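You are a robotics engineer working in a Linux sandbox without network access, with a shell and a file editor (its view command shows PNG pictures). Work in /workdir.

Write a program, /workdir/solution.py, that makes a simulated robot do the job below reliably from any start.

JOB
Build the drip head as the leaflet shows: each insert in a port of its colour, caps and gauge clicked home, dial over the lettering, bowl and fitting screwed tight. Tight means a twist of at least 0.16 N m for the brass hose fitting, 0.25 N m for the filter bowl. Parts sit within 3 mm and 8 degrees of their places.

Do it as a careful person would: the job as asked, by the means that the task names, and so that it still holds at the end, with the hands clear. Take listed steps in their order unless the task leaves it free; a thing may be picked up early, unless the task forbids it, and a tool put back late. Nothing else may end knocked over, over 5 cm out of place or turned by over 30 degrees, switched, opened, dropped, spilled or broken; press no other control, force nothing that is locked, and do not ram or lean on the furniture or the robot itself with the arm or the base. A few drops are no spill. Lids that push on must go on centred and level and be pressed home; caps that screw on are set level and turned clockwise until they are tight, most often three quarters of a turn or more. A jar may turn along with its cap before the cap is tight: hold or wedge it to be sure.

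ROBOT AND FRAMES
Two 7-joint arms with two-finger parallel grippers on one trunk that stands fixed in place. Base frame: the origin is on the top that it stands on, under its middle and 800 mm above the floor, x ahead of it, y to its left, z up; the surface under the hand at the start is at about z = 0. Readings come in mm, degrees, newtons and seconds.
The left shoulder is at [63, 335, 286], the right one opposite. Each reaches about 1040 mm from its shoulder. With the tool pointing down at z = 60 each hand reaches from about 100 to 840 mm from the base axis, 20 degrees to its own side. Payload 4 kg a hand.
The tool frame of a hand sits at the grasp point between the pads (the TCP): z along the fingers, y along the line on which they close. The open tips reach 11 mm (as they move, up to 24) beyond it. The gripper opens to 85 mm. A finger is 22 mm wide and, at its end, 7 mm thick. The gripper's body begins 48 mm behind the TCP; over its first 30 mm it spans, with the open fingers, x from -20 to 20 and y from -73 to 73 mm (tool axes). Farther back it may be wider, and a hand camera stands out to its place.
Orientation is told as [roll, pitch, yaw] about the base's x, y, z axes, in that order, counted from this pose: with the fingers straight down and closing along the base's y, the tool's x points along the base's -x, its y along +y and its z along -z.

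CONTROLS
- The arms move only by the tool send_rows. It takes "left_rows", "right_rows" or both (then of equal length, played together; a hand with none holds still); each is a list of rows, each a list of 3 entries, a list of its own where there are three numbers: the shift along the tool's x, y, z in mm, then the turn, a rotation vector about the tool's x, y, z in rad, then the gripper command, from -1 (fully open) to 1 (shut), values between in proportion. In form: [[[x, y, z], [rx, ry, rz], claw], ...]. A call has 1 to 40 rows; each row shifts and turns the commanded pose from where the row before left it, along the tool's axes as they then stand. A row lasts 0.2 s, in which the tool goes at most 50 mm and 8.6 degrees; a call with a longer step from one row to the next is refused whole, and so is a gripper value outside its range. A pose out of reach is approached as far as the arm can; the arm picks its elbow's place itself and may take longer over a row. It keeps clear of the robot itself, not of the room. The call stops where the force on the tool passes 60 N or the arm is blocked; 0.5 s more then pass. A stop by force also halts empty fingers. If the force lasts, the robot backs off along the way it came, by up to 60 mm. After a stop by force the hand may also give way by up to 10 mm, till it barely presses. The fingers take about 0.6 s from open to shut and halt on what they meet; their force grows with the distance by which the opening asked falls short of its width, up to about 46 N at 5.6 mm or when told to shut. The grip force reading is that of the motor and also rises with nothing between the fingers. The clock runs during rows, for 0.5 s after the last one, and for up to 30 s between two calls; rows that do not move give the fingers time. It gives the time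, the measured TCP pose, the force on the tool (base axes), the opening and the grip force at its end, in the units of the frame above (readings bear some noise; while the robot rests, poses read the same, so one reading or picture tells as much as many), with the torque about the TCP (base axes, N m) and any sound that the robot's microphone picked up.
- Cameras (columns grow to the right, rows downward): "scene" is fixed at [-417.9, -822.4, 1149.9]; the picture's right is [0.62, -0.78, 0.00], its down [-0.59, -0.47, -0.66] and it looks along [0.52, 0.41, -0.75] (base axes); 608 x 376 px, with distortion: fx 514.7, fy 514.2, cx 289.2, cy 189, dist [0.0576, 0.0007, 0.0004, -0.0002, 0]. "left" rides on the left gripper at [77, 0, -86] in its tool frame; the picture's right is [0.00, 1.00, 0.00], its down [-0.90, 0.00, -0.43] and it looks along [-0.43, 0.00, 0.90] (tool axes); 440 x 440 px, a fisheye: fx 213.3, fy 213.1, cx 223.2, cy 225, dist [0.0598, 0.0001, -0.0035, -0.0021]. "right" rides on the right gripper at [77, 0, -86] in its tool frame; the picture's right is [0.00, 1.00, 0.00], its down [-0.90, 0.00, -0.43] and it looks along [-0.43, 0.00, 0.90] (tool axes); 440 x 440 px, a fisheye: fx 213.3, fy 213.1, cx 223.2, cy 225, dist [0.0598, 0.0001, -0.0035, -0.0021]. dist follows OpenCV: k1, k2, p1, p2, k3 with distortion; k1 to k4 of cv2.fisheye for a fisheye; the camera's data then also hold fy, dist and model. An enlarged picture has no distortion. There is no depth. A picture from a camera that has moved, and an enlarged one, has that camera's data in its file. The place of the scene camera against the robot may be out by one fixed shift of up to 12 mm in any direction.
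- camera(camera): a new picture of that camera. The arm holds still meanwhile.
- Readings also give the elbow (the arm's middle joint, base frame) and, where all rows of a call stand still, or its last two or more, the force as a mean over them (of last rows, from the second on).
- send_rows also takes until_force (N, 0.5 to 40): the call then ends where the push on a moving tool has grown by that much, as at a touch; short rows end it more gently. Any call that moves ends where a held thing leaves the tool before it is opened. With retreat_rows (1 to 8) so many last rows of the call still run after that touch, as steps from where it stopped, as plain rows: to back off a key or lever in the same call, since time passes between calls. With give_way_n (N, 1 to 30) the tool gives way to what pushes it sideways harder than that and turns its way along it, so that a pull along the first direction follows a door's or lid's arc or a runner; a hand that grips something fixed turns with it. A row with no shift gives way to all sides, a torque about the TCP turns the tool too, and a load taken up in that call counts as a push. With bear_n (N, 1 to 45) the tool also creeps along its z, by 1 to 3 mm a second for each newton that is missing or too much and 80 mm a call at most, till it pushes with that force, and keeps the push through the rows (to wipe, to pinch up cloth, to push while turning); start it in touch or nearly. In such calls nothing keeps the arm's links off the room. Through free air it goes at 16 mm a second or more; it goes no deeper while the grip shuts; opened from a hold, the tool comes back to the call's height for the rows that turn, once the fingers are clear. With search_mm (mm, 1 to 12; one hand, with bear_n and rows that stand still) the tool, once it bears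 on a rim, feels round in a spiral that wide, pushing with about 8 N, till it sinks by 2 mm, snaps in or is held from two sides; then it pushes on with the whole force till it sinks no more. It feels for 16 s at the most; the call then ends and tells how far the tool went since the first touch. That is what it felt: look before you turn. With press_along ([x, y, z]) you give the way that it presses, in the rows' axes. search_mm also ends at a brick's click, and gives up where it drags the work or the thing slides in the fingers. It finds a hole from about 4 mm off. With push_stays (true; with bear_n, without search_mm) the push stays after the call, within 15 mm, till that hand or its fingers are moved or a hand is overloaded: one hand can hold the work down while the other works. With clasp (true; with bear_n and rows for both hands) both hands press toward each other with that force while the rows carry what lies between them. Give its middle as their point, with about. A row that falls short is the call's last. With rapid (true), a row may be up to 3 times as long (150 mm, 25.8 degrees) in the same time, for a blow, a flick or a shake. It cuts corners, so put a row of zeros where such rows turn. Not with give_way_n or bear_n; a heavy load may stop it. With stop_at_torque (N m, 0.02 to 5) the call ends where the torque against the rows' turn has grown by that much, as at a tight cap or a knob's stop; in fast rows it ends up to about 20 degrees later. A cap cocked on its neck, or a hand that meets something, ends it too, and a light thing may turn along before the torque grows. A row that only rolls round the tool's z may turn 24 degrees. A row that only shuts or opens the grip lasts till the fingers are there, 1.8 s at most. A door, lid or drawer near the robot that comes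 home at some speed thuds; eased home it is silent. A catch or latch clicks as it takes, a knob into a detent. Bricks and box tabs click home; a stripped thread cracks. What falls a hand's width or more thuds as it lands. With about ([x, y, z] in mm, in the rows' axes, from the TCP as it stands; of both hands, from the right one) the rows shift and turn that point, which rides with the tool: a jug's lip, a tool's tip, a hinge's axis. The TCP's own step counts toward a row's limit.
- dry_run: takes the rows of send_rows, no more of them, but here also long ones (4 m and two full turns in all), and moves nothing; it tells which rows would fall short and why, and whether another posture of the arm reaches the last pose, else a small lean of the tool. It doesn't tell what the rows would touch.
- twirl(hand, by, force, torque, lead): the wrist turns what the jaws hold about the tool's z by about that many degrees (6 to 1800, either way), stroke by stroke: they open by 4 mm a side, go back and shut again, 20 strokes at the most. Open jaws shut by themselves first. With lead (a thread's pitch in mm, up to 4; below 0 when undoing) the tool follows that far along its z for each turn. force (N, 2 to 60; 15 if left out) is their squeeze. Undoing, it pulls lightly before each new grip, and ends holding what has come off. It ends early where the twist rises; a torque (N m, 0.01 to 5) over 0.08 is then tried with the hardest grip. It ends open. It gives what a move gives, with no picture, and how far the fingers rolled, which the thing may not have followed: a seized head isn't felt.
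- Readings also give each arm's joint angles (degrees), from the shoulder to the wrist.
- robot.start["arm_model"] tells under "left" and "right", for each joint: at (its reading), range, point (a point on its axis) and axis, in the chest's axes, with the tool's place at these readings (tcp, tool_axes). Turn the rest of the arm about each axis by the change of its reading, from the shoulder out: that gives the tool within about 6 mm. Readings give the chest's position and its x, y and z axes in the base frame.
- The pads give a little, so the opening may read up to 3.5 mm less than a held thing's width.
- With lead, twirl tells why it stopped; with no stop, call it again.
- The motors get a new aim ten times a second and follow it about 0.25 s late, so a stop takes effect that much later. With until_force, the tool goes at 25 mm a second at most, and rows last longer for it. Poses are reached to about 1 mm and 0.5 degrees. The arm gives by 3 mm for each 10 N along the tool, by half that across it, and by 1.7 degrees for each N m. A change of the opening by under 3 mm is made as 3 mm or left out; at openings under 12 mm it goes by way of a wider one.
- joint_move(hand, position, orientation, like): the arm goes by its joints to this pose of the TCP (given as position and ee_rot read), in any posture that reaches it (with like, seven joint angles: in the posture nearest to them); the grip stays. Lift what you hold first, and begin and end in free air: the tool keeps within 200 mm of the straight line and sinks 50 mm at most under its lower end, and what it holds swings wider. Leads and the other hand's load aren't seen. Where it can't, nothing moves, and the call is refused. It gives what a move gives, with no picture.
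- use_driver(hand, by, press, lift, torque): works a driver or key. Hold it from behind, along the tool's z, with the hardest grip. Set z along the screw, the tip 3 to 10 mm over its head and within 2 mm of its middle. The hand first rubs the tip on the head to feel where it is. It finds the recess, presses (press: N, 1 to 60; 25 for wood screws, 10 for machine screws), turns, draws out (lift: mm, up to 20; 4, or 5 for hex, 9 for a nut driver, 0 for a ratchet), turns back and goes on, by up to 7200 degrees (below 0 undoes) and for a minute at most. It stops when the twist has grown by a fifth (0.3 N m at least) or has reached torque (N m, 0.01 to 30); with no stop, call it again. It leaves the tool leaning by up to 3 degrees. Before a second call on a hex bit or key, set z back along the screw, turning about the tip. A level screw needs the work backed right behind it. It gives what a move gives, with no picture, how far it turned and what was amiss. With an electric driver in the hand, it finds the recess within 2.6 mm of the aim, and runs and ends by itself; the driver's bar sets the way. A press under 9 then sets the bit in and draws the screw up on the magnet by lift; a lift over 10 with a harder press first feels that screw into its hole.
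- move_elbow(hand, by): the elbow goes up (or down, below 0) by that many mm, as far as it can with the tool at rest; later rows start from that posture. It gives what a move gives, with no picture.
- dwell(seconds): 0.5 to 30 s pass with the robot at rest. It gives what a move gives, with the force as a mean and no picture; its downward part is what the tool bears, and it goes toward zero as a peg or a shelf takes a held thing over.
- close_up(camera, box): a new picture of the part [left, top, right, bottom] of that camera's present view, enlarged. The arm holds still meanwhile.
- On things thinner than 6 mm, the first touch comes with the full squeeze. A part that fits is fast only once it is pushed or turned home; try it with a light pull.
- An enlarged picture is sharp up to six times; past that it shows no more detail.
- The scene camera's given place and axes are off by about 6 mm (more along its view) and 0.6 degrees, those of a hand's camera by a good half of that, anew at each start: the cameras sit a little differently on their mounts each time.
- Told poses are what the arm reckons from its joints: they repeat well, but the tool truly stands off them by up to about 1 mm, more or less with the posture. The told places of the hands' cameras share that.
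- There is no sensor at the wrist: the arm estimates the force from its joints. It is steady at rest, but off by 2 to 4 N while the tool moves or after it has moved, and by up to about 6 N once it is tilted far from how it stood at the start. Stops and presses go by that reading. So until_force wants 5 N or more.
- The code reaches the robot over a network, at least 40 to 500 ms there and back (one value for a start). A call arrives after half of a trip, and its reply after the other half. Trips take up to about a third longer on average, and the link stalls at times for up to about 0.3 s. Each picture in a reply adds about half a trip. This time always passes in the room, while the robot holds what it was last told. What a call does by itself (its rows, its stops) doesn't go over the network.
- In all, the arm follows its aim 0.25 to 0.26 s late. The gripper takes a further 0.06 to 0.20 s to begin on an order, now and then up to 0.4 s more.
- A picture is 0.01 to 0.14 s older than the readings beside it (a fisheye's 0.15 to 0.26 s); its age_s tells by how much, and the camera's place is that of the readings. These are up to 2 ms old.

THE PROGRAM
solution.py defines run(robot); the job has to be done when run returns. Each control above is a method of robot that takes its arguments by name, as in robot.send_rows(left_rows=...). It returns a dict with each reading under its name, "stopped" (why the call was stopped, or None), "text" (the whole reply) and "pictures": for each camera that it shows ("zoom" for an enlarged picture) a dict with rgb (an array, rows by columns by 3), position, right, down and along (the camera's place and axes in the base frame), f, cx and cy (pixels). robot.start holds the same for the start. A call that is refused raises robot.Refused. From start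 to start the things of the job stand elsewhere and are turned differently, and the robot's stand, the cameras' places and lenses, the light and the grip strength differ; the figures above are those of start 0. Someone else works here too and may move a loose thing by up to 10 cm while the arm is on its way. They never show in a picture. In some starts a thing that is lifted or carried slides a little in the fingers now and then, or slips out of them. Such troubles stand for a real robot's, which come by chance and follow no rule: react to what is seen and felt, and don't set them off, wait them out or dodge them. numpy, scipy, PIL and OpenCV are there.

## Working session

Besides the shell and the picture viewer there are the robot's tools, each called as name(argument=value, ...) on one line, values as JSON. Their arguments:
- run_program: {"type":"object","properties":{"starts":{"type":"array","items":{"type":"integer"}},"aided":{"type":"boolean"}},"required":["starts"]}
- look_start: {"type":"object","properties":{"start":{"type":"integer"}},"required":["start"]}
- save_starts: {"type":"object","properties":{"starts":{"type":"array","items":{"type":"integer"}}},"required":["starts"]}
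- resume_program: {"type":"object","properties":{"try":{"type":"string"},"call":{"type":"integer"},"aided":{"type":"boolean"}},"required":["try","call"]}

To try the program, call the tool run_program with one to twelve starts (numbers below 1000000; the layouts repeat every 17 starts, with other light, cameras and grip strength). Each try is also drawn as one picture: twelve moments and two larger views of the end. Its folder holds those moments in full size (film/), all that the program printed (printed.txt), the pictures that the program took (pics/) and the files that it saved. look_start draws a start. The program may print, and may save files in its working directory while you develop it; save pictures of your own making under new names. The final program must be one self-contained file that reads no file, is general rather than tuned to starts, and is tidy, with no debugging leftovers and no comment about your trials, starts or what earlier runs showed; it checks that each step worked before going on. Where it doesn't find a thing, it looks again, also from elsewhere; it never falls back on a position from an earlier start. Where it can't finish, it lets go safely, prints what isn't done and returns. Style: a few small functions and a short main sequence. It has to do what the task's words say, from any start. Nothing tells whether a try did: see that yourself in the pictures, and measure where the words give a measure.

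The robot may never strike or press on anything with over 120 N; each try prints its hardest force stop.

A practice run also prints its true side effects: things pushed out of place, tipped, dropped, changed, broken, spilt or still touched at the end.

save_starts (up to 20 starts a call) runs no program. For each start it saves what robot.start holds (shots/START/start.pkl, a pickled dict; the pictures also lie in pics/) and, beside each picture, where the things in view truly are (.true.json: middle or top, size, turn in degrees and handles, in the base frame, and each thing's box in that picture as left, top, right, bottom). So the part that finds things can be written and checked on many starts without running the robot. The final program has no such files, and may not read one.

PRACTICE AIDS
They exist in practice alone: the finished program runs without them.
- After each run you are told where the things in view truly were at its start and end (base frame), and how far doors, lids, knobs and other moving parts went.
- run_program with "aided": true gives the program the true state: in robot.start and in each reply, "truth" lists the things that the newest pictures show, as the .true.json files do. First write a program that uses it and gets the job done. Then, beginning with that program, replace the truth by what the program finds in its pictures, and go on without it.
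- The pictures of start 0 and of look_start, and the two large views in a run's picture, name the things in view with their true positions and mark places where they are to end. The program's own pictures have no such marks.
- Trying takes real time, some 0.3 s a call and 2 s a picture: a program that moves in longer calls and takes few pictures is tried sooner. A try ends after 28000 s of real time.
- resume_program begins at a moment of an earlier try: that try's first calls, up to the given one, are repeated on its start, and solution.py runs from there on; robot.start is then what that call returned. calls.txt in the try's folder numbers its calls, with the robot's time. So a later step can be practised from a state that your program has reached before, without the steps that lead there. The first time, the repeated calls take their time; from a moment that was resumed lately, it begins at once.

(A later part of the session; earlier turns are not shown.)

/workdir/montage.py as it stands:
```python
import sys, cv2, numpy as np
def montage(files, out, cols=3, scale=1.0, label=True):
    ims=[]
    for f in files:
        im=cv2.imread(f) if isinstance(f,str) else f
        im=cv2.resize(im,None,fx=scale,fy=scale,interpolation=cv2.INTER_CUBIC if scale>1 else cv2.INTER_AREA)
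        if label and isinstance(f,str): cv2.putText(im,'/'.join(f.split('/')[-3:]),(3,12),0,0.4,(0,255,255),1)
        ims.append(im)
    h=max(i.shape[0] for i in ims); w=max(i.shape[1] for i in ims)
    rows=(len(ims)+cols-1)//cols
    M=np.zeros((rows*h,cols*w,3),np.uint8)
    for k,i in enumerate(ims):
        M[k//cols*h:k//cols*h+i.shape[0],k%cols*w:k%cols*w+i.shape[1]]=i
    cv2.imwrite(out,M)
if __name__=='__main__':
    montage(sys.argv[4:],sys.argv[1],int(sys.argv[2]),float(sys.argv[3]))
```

resume_program(try="045_start38", call=505, aided=true)

```text
start 38: the program ran to its end; ended at 1991 s after 291 calls; force stops 0; side effects: none; picture: runs/046_start38/film.png
truly, at the start (base frame, mm): red flow insert middle [278.0, -411.0, 27.0], turned -23.0 degrees; green flow insert middle [397.0, -422.0, 27.0], turned 6.0 degrees; blue flow insert middle [350.0, -575.0, 14.0], turned 114.0 degrees; blue flow insert middle [200.0, -463.0, 27.0], turned 109.0 degrees; red flow insert middle [193.0, -562.0, 14.0], turned 104.0 degrees; green flow insert middle [312.0, -405.0, 27.0], turned 66.0 degrees; inlet strainer middle [137.0, 24.0, 14.0], turned 117.0 degrees; orange seal middle [298.0, 145.0, 24.0], turned -90.0 degrees; filter screen middle [211.0, 56.0, 38.0], turned -10.0 degrees; barbed cap middle [138.0, 83.0, 14.0], turned -139.0 degrees; barbed cap middle [388.0, -323.0, 27.0], turned 49.0 degrees; barbed cap middle [145.0, -552.0, 14.0], turned -86.0 degrees; barbed cap middle [312.0, -453.0, 27.0], turned -52.0 degrees; barbed cap middle [367.0, -535.0, 14.0], turned 7.0 degrees; barbed cap middle [114.0, -400.0, 14.0], turned -3.0 degrees; brass hose fitting middle [192.0, 292.0, 17.0], turned -100.0 degrees
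truly, at the end (base frame, mm): red flow insert middle [339.0, -205.0, 63.0], turned 86.0 degrees; green flow insert middle [297.0, -309.0, 63.0], turned 176.0 degrees; blue flow insert middle [347.0, -305.0, 63.0], turned 43.0 degrees; blue flow insert middle [289.0, -210.0, 63.0], turned 147.0 degrees; red flow insert middle [293.0, -260.0, 63.0], turned -40.0 degrees; green flow insert middle [343.0, -255.0, 63.0], turned 115.0 degrees; inlet strainer middle [299.0, -14.0, 63.0], turned -11.0 degrees; orange seal middle [304.0, -84.0, 52.0], turned -70.0 degrees; filter screen middle [304.0, -84.0, 92.0], turned 130.0 degrees; barbed cap middle [107.0, -129.0, 24.0], turned -36.0 degrees; barbed cap middle [392.0, -322.0, 27.0], turned 4.0 degrees; barbed cap middle [145.0, -552.0, 14.0], turned -86.0 degrees; barbed cap middle [298.0, -309.0, 73.0], turned -44.0 degrees; barbed cap middle [375.0, -409.0, 27.0], turned 30.0 degrees; barbed cap middle [114.0, -400.0, 14.0], turned -3.0 degrees; brass hose fitting middle [299.0, -14.0, 78.0], turned 102.0 degrees
Trying again: the cap's seat is not where it was.
Trying again: the left arm cannot bring the cap where it has to go.
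```

```bash
cd /workdir; ls runs/046_start38 | head; grep -a "MOVED\|Trying\|refit\|^\[[0-9]* .*cap \[" runs/046_start38/log.txt | sed -E 's/ [0-9]+s [0-9]+r\]/]/; s/  +/ /g' | cut -c1-260 | head -30
```

```text
calls.txt
d001.jpg
d002.jpg
d003.jpg
d004.jpg
d005.jpg
d006.jpg
d007.jpg
d008.jpg
d009.jpg
[508] cap [143.2 87.7 14. ] lay right cost 11.3 (#0, dry 0) t11uy42 > t10uy-30 w28 r7
[524] cap [217.9 79.9 27. ] lay right cost 16.1 (#0, dry 0) t10dy-30 > t10dy-75 w28 r7
[542] cap [286.8 65.6 27. ] stand right cost 17.8 (#0, dry 0) t30dy-75 > t60uy180 w28 r7
[552] cap [288.7 66.5 27.1] stand right cost 17.8 (#0, dry 0) t30dy-75 > t60uy180 w28 r7
[568] MOVED red flow insert [16. 2. 0.] send_rows [[259.1, 675.3, 370.6], [-0.2, -0.1, -90.1], [136.9, 387.0, 696.0], [172.1, -166.8, 63.5], [-0.3, 59.7, -30.2], [403.9, -433.9, 503.9]]
[568] MOVED green flow insert [23. -2. 0.] send_rows [[259.1, 675.3, 370.6], [-0.2, -0.1, -90.1], [136.9, 387.0, 696.0], [172.1, -166.8, 63.5], [-0.3, 59.7, -30.2], [403.9, -433.9, 503.9]]
[568] MOVED blue flow insert [23. 2. 0.] send_rows [[259.1, 675.3, 370.6], [-0.2, -0.1, -90.1], [136.9, 387.0, 696.0], [172.1, -166.8, 63.5], [-0.3, 59.7, -30.2], [403.9, -433.9, 503.9]]
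[568] MOVED blue flow insert [17. -2. 0.] send_rows [[259.1, 675.3, 370.6], [-0.2, -0.1, -90.1], [136.9, 387.0, 696.0], [172.1, -166.8, 63.5], [-0.3, 59.7, -30.2], [403.9, -433.9, 503.9]]
[568] MOVED red flow insert [19. -2. 0.] send_rows [[259.1, 675.3, 370.6], [-0.2, -0.1, -90.1], [136.9, 387.0, 696.0], [172.1, -166.8, 63.5], [-0.3, 59.7, -30.2], [403.9, -433.9, 503.9]]
[568] MOVED green flow insert [20. 2. 0.] send_rows [[259.1, 675.3, 370.6], [-0.2, -0.1, -90.1], [136.9, 387.0, 696.0], [172.1, -166.8, 63.5], [-0.3, 59.7, -30.2], [403.9, -433.9, 503.9]]
[575] cap [ 107.4 -129.7 16.5] seat left cost 2.1 (#0, dry 0) t10uy-15 > t10uy91 w28 r7
[585] refit False [-7. -7.] by [0. 0.] at [ 274.4 -307.4] yaw 0.55 #11
[585] >>> Trying again: the cap's seat is not where it was.
[606] refit True [-0. -2. 4. 4. 70. 68. 73. 68.] by [12.1 -0.2] at [ 310. -159.9] yaw 4.77 #12
[621] refit True [87. 83. 79. 86. 87. 83. 79. 86.] by [ 0.5 -0.2] at [ 297.8 -309.2] yaw 4.74 #13
[637] found cap [ 106.4 -129.3 16.5] | 0.56 err [-0.6 -0.3 -0.5] tilt 0
[642] cap [ 360.2 -534.7 13.9] lay right cost 14.9 (#0, dry 0) t10dy-84 > t10dy30 w47.0 r7
[662] cap [ 379. -414.3 27. ] stand left cost 15.1 (#0, dry 0) t30uy120 > t60dy-60 w28 r7
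[669] >>> Trying again: the left arm cannot bring the cap where it has to go.
[688] refit True [74. 72. 74. 72. 75. 73. 73. 72.] by [-0.8 -0. ] at [ 309.8 -160.1] yaw 4.52 #22
[703] refit True [85. 84. 81. 83. 85. 84. 81. 83.] by [1.4 0.1] at [ 297.9 -309.1] yaw 4.77 #23
[715] found cap [ 379.3 -414.2 27. ] _ 0.45 err [0.7 0.8 0. ] tilt 90
[717] cap [ 305.8 -451.1 27. ] lay right cost 10.6 (#0, dry 0) t11dy176 > t10dy-150 w28 r7
[735] cap [ 298.9 -428.6 27. ] stand right cost 13.6 (#0, dry 0) t30dy-150 > t60uy120 w28 r7
[744] cap [ 299. -428.3 26.9] stand right cost 13.6 (#0, dry 0) t30dy-149 > t60uy120 w28 r7
[765] cap [ 228.1 -324.2 29.5] seat left cost 2.4 (#0, dry 1) t10uy45 > t10uy95 w28 r7
[775] refit True [76. 76.] by [-0.7 -0.5] at [ 297.1 -309.6] yaw 4.61 #37
[785] refit True [76. 77.] by [-0. -0.1] at [ 297.1 -309.6] yaw 4.86 #39
```

```bash
cd /workdir && ls runs/046_start38/pics | wc -l; ls runs/046_start38/pics | head -50 | tr '\n' ' '; sed -n '553,572p' runs/046_start38/calls.txt | tr '\n' ';'; grep -a "^\[5[56][0-9] " runs/046_start38/log.txt | grep -av MOVED | cut -c1-200; cat zs.py
```

```text
100
559_zoom.json 559_zoom.png 563_zoom.json 563_zoom.png 571_zoom.json 571_zoom.png 580_zoom.json 580_zoom.png 589_zoom.json 589_zoom.png 598_zoom.json 598_zoom.png 601_zoom.json 601_zoom.png 606_zoom.json 606_zoom.png 609_zoom.json 609_zoom.png 619_zoom.json 619_zoom.png 633_zoom.json 633_zoom.png 642_zoom.json 642_zoom.png 654_zoom.json 654_zoom.png 657_zoom.json 657_zoom.png 660_zoom.json 660_zoom.png 663_zoom.json 663_zoom.png 670_zoom.json 670_zoom.png 673_zoom.json 673_zoom.png 676_zoom.json 676_zoom.png 679_zoom.json 679_zoom.png 684_zoom.json 684_zoom.png 688_zoom.json 688_zoom.png 691_zoom.json 691_zoom.png 696_zoom.json 696_zoom.png 702_zoom.json 702_zoom.png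 553 1346.9 s close_up;554 1348.8 s send_rows;555 1350.2 s send_rows;556 1351.5 s send_rows;557 1355.0 s send_rows;558 1356.5 s send_rows;559 1358.4 s send_rows;560 1360.1 s dry_run;561 1366.5 s send_rows;562 1368.5 s move_elbow;563 1368.9 s close_up;564 1370.7 s send_rows;565 1372.0 s send_rows;566 1373.9 s send_rows;567 1375.2 s send_rows;568 1377.5 s send_rows;569 1382.5 s move_elbow;570 1383.0 s dry_run;571 1391.8 s send_rows;572 1392.2 s dry_run;[550 1336s 1714r]   inspect False n3 0.70 moved 2.2 err [-0.1  0.3  0.2] tilt 90 #5 #6
[552 1346s 1722r] cap [288.7  66.5  27.1] stand right cost 17.8 (#0, dry 0) t30dy-75 > t60uy180 w28 r7
[553 1346s 1723r]   inspect True n4 0.71 moved 0.1 err [-0.1  0.3  0.2] tilt 90 #7
[557 1355s 1729r]   feel False went 46.1/45 side [ 0.  -0.3  0.2] F [1.  0.3 0.5]
[558 1356s 1732r]   grip 42>22 read 27.5 force 31.9
[559 1358s 1735r]     outlet [354.4 140.9  71.7] [ 0. 30.]
[559 1358s 1736r]     outlet [356.1 134.4  71.7] [  0. -30.]
[562 1368s 1750r]     elbow right swivel 34 sunk 50 wrist z 213 -> 18 sunk 15 tool moved 0.1 None
[563 1368s 1751r]   held 0.60 slid [-0.1  0.2  0.1] rot [-0.1  0.1 -0. ] op 27.5 err [ 0.5 -0.   0.3] tilt 0 #8
[566 1374s 1757r]   feel True went 8.4/16 side [-0.3  0.   0. ] F [-0.5 -0.4 -1.4]
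[569 1382s 1779r]     elbow right swivel 26 sunk 30 wrist z 220 -> 8 sunk 3 tool moved 0.4 None
import sys,glob,json,cv2,numpy as np
from montage import montage
def zl(run):
    fs=sorted(glob.glob(f'runs/{run}/pics/*_zoom.png'),key=lambda f:int(f.split('/')[-1][:-9]))
    cs=[l.split() for l in open(f'runs/{run}/calls.txt') if 'close_up' in l]
    return fs,cs
if __name__=='__main__':
    run=sys.argv[1]; fs,cs=zl(run)
    if len(sys.argv)>2 and sys.argv[2]=='l':
        for k in range(int(sys.argv[3]),min(int(sys.argv[4]),len(fs))):
            j=json.load(open(fs[k][:-4]+'.json')); print(k,cs[k][0],cs[k][1],np.round(j['position']).astype(int),round(j['f']),end=' | ' if k%3!=2 else '\n')
    else:
        ks=[k for a in sys.argv[3:] for k in (range(*map(int,a.split(':'))) if ':' in a else [int(a)])]; ims=[]
        for k in ks:
            im=cv2.imread(fs[k]); cv2.putText(im,f'{k} c{cs[k][0]}',(3,24),0,0.9,(0,0,255),2); ims.append(im)
        sc=float(sys.argv[2]); montage(ims,'v/a.png',int(1400/440/sc),sc)
```

```bash
cd /workdir && for r in 045_start33 045_start34 045_start38 045_start43; do echo $r $(tail -1 runs/$r/log.txt | cut -c1-40) lay $(grep -ac "\] lay " runs/$r/log.txt) stand $(grep -ac "\] stand " runs/$r/log.txt) takes $(grep -ac "grip .*read" runs/$r/log.txt); sort runs/$r/printed.txt | cut -c1-110 | uniq -c; done; for r in runs/042_*; do echo $r $(wc -l < $r/calls.txt); sort $r/printed.txt | cut -c1-110 | uniq -c; done
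```

```text
045_start33 [1048 2364s 3252r] end lay 6 stand 8 takes 27
      1 Trying again: the left arm was stopped: stopped in row 6 (left hand): the held thing left the tool; the comman
      1 Trying again: the right arm was stopped: stopped in row 14 (right hand): the held thing left the tool; the com
045_start34 [2131 4704s 5989r] end lay 10 stand 9 takes 32
      7 Trying again: neither hand gets at the cap.
      1 Trying again: the fingers did not close on the cap.
      1 Trying again: the green insert is not to be seen in its seat.
      1 Trying again: the right arm cannot bring the cap where it has to go.
      1 Trying again: the seal is not to be seen in its seat.
045_start38 [1210 3033s 3915r] end lay 9 stand 8 takes 32
      1 Trying again: neither hand gets at the cap.
      1 Trying again: the cap's seat is not where it was.
      1 Trying again: the left arm cannot bring the cap where it has to go.
      1 Trying again: the right arm was stopped: stopped in row 2 (right hand): the force on the tool passed its limit
045_start43 [1074 2243s 3146r] end lay 11 stand 6 takes 33
runs/042_start31 1258
      1 Trying again: neither hand gets at the blue insert.
      1 Trying again: the left arm was stopped: stopped in row 5 (left hand): the held thing left the tool; the comman
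      1 Trying again: the right arm was stopped: stopped in row 5 (right hand): the held thing left the tool; the comm
      1 Trying again: the right arm was stopped: stopped in row 6 (right hand): the held thing left the tool; the comm
runs/042_start32 965
      1 Trying again: the fingers did not close on the cap.
runs/042_start33 2297
      1 Not done: the cap could not be fitted, nor what comes after it.
      3 Trying again: neither hand gets at the cap.
     11 Trying again: the cap is not where it was seen.
      1 Trying again: the right arm was stopped: stopped in row 3 (right hand): the arm was blocked (forearm on someth
      2 Trying again: the right arm was stopped: stopped in row 6 (right hand): the held thing left the tool; the comm
runs/042_start34 1067
      1 Trying again: the fingers did not close on the cap.
      1 Trying again: the fingers did not close on the strainer.
      1 Trying again: the green insert is not to be seen in its seat.
runs/042_start35 1082
      1 Not done: the strainer could not be fitted, nor what comes after it.
      7 Trying again: neither hand gets at the strainer.
      1 Trying again: the fingers did not close on the seal.
      1 Trying again: the fingers did not close on the strainer.
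      1 Trying again: the seal's seat is not where it was.
      5 Trying again: the strainer is not where it was seen.
runs/042_start36 971
runs/042_start37 1513
      1 Not done: the fitting could not be fitted, nor what comes after it.
      1 Trying again: neither hand gets at the fitting.
      2 Trying again: no loose fitting is to be seen.
      9 Trying again: the fitting is not where it was seen.
      1 Trying again: the fitting's seat is not where it was.
      1 Trying again: the strainer is not where it was seen.
runs/042_start38 1738
      1 Trying again: neither hand gets at the cap.
      8 Trying again: no loose fitting is to be seen.
      1 Trying again: the fingers did not close on the cap.
      1 Trying again: the fingers did not close on the strainer.
      1 Trying again: the fitting is not to be seen in its seat.
runs/042_start43 1042
      1 Trying again: the fingers did not close on the seal.
      1 Trying again: the fingers did not close on the strainer.
runs/042_start46 833
```

```bash
cd /workdir && grep -a "noway\|cap \[\|Trying\|found cap\|MISSING\|DONE" runs/045_start34/log.txt | sed -n '14,100p' | sed -E 's/ [0-9]+s [0-9]+r\]/]/; s/  +/ /g' | cut -c1-230
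```

```text
[700] DONE 6 green insert
[719] DONE 7 red insert
[735] DONE 8 blue insert
[753] DONE 9 blue insert
[812] DONE 10 green insert
[831] DONE 11 red insert
[837] cap [ 205.3 -241.5 29.5] seat left cost 2.2 (#0, dry 0) t10uy0 > t10uy90 w28 r7
[864] DONE 12 cap
[870] cap [ 179.3 -568.5 14. ] lay right cost 13.0 (#0, dry 0) t20uy-123 > t20uy-30 w28 r7
[891] cap [218.6 82.3 27. ] lay left cost 16.3 (#0, dry 0) t0y150 > t0y-15 w28 r7
[909] cap [ 108.4 -127.7 14. ] seat left cost 4.9 (#0, dry 0) t50uy-15 > t40dy-30 w28 r7
[939] DONE 13 cap
[941] cap [ 103. -424.4 14. ] seat left cost 6.6 (#0, dry 0) t51uy16 > t40dy-31 w28 r3.5
[948] >>> Trying again: the fingers did not close on the cap.
[977] STILL MISSING cap near [ 102.3 -425.9 13.9] [([108.0, -423.0, 14.0], 90)]
[980] cap [ 257.8 -377.7 27. ] seat right cost 5.2 (#0, dry 0) t60uy-94 > t30dy-165 w28 r7
[1008] DONE 14 cap
[1011] cap [ 135.2 -514.8 14. ] lay right cost 12.3 (#0, dry 0) t15y8 > t15y-60 w28 r7
[1036] cap [ 139. -608.4 14. ] seat right cost 5.1 (#0, dry 0) t52uy-53 > t40dy135 w28 r7
[1039] cap [ 135.6 -610.2 14. ] seat right cost 5.1 (#0, dry 0) t51uy-56 > t40dy135 w28 r7
[1065] DONE 15 cap
[1067] cap [ 159.7 -463.2 14. ] stand right cost 11.2 (#0, dry 0) t42dy157 > t50uy60 w28 r7
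[1071] cap [ 156.5 -464.8 13.7] lay right cost 13.5 (#0, dry 0) t18uy-14 > t20uy-105 w28 r7
[1075] cap [ 157.7 -465.1 13.6] stand right cost 11.0 (#0, dry 0) t27uy-14 > t60dy105 w28 r7
[1083] >>> Trying again: the right arm cannot bring the cap where it has to go.
[1137] found cap [ 102.4 -424.9 11.7] _ 0.56 err [ 0.8 0.9 -2.2] tilt 90
[1137] found cap [ 160. -464.9 14. ] _ 0.52 err [ 0.7 1.2 -0.9] tilt 87
[1202] noway 21 63 left hand would fall short: row 13, 14 (row 13: the arm would meet the robot's body; short by 28.0 mm and 0.0 degrees; no clear posture reaches the last pose from here)
[1202] >>> Trying again: neither hand gets at the cap.
[1229] STILL MISSING cap near [ 102.4 -424.9 11.7] [([108.0, -423.0, 14.0], 90)]
[1231] cap [ 160. -464.9 14. ] stand right cost 12.2 (#0, dry 0) t41dy159 > t50uy60 w28 r7
[1235] cap [ 157.2 -464.9 13.6] lay right cost 14.8 (#0, dry 0) t17uy-12 > t18uy91 w28 r7
[1257] cap [ 337.2 -413.1 27. ] stand right cost 12.9 (#2, dry 4) t40uy-90 > t50dy90 w28 r7
[1263] cap [ 343.2 -413.6 26.9] stand right cost 15.0 (#0, dry 1) t28dy-89 > t60uy75 w28 r7
[1282] cap [ 308.7 -473.6 29.5] seat right cost 2.0 (#0, dry 0) t0y-75 > t0y135 w28 r7
[1308] DONE 16 cap
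[1374] found cap [ 103.1 -424.5 14. ] _ 0.44 err [1.6 1.2 0. ] tilt 90
[1392] noway 22 16 right hand would fall short: row 13, 14 (row 13: the arm would meet the robot's body; short by 18.0 mm and 0.0 degrees; no clear posture reaches the last pose from here; it does with the tool turned by [4.0, 25.
[1392] >>> Trying again: neither hand gets at the cap.
[1421] STILL MISSING cap near [ 103.1 -424.5 14. ] [([108.0, -423.0, 14.0], 90)]
[1485] found cap [ 103.3 -424.9 14. ] _ 0.47 err [1.8 0.9 0. ] tilt 90
[1503] noway 23 16 right hand would fall short: row 13, 14 (row 13: the arm would meet the robot's body; short by 16.0 mm and 0.0 degrees; no clear posture reaches the last pose from here; it does with the tool turned by [4.0, 25.
[1503] >>> Trying again: neither hand gets at the cap.
[1531] STILL MISSING cap near [ 103.3 -424.9 14. ] [([108.0, -423.0, 14.0], 90)]
[1595] found cap [ -26.9 -337. 14. ] _ 0.52 err [-127.9 85.7 0. ] tilt 90
[1595] noway 0 0 right hand would fall short: row 13, 14 (row 13: the arm would meet the robot's body; short by 16.0 mm and 0.0 degrees; no clear posture reaches the last pose from here; it does with the tool turned by [4.0, 25.0,
[1595] >>> Trying again: neither hand gets at the cap.
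[1642] STILL MISSING cap near [ -26.9 -337. 14. ] [([108.0, -423.0, 14.0], 90)]
[1710] found cap [ 103.2 -424.8 13.9] _ 0.47 err [ 1.6 1.1 -0. ] tilt 90
[1728] noway 22 16 right hand would fall short: row 13, 14 (row 13: the arm would meet the robot's body; short by 18.0 mm and 0.0 degrees; no clear posture reaches the last pose from here; it does with the tool turned by [4.0, 25.
[1728] >>> Trying again: neither hand gets at the cap.
[1756] STILL MISSING cap near [ 103.2 -424.8 13.9] [([108.0, -423.0, 14.0], 90)]
[1822] found cap [ 103.1 -424.2 14. ] _ 0.45 err [1.5 1.6 0. ] tilt 90
[1840] noway 22 16 right hand would fall short: row 13, 14 (row 13: the arm would meet the robot's body; short by 20.0 mm and 0.0 degrees; no clear posture reaches the last pose from here; it does with the tool turned by [4.0, 25.
[1840] >>> Trying again: neither hand gets at the cap.
[1869] STILL MISSING cap near [ 103.1 -424.2 14. ] [([108.0, -423.0, 14.0], 90)]
[1933] found cap [ 103.3 -424.9 14. ] _ 0.47 err [1.8 0.8 0. ] tilt 90
[1951] noway 22 16 right hand would fall short: row 13, 14 (row 13: the arm would meet the robot's body; short by 15.0 mm and 0.0 degrees; no clear posture reaches the last pose from here; it does with the tool turned by [9.0, 4.0
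[1951] >>> Trying again: neither hand gets at the cap.
[1979] STILL MISSING cap near [ 103.3 -424.9 14. ] [([108.0, -423.0, 14.0], 90)]
[2043] found cap [ 103.6 -425. 14. ] _ 0.47 err [2. 0.8 0. ] tilt 90
[2054] cap [ 103.6 -425. 14. ] seat right cost 5.5 (#0, dry 5) t51uy30 > t40dy-105 w28 r7
[2081] DONE 17 cap
[2128] DONE 18 gauge
```

```bash
cd /workdir && grep -ah "feel .* went .*/1[78] " runs/04[0-6]*/log.txt runs/03[5-9]*/log.txt 2>/dev/null | sed -E 's/.*feel (True|False) went ([-0-9.]+).*/\1 \2/' | awk '{printf "%s %d\n",$1,$2}' | sort | uniq -c; grep -a -B14 "green insert is not to be" runs/045_start34/log.txt | sed -E 's/ [0-9]+s [0-9]+r\]/]/; s/  +/ /g' | cut -c1-170
```

```text
     50 False 16
    104 False 17
      8 False 18
      1 True 12
      4 True 16
      1 True 5
      5 True 6
      4 True 7
      1 True 8
      1 True 9
[596] feel True went 5.8/17 side [0.6 0.4 0. ] F [ 0.9 -2.2 -1.3]
[598] held 0.60 slid [ 0. 0. -1.2] rot [-0. 0.1 0. ] op 14.1 err [-0. 2. -1.3] tilt 149 #62
[598] refit True [80. 80.] by [-0. -0.3] at [ 273.8 -306.9] yaw -0.27 #63
[602] feel True went 7.5/17 side [-0.8 0.4 0. ] F [ 0.8 1.6 -1.7]
[604] held 0.72 slid [-0.3 -0.3 -0.4] rot [ 0.2 -0.5 0. ] op 14.1 err [-0.1 2.6 -1.5] tilt 144 #64
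[604] refit True [78. 78.] by [0.1 0.2] at [ 273.9 -306.6] yaw -0.29 #65
[606] feel True went 6.4/17 side [-0.4 0.6 0. ] F [-1.3 0.8 -1. ]
[608] held 0.76 slid [-0.1 -0. -0.8] rot [-0. -0.1 0. ] op 13.7 err [ 0.6 2.3 -1.5] tilt 140 #66
[608] refit True [81. 81.] by [-0.2 0. ] at [ 273.7 -306.6] yaw -0.30 #67
[612] feel True went 7.0/17 side [-0.4 1.1 0. ] F [ 0.5 -0.5 -1.3]
[614] held 0.70 slid [ 0.1 -0. -0.7] rot [-0. 0.1 0. ] op 14.1 err [ 0.4 2.6 -1.3] tilt 130 #68
[614] refit True [80. 81.] by [ 0. -0.] at [ 273.7 -306.6] yaw -0.26 #69
[618] feel True went 7.5/17 side [-0.3 0.4 0. ] F [ 1.2 -0.8 1.2]
[621] seated False 1 [-0. 27.] err [-30.3 -43.6 6.9] tilt 90 #70
[621] >>> Trying again: the green insert is not to be seen in its seat.
```

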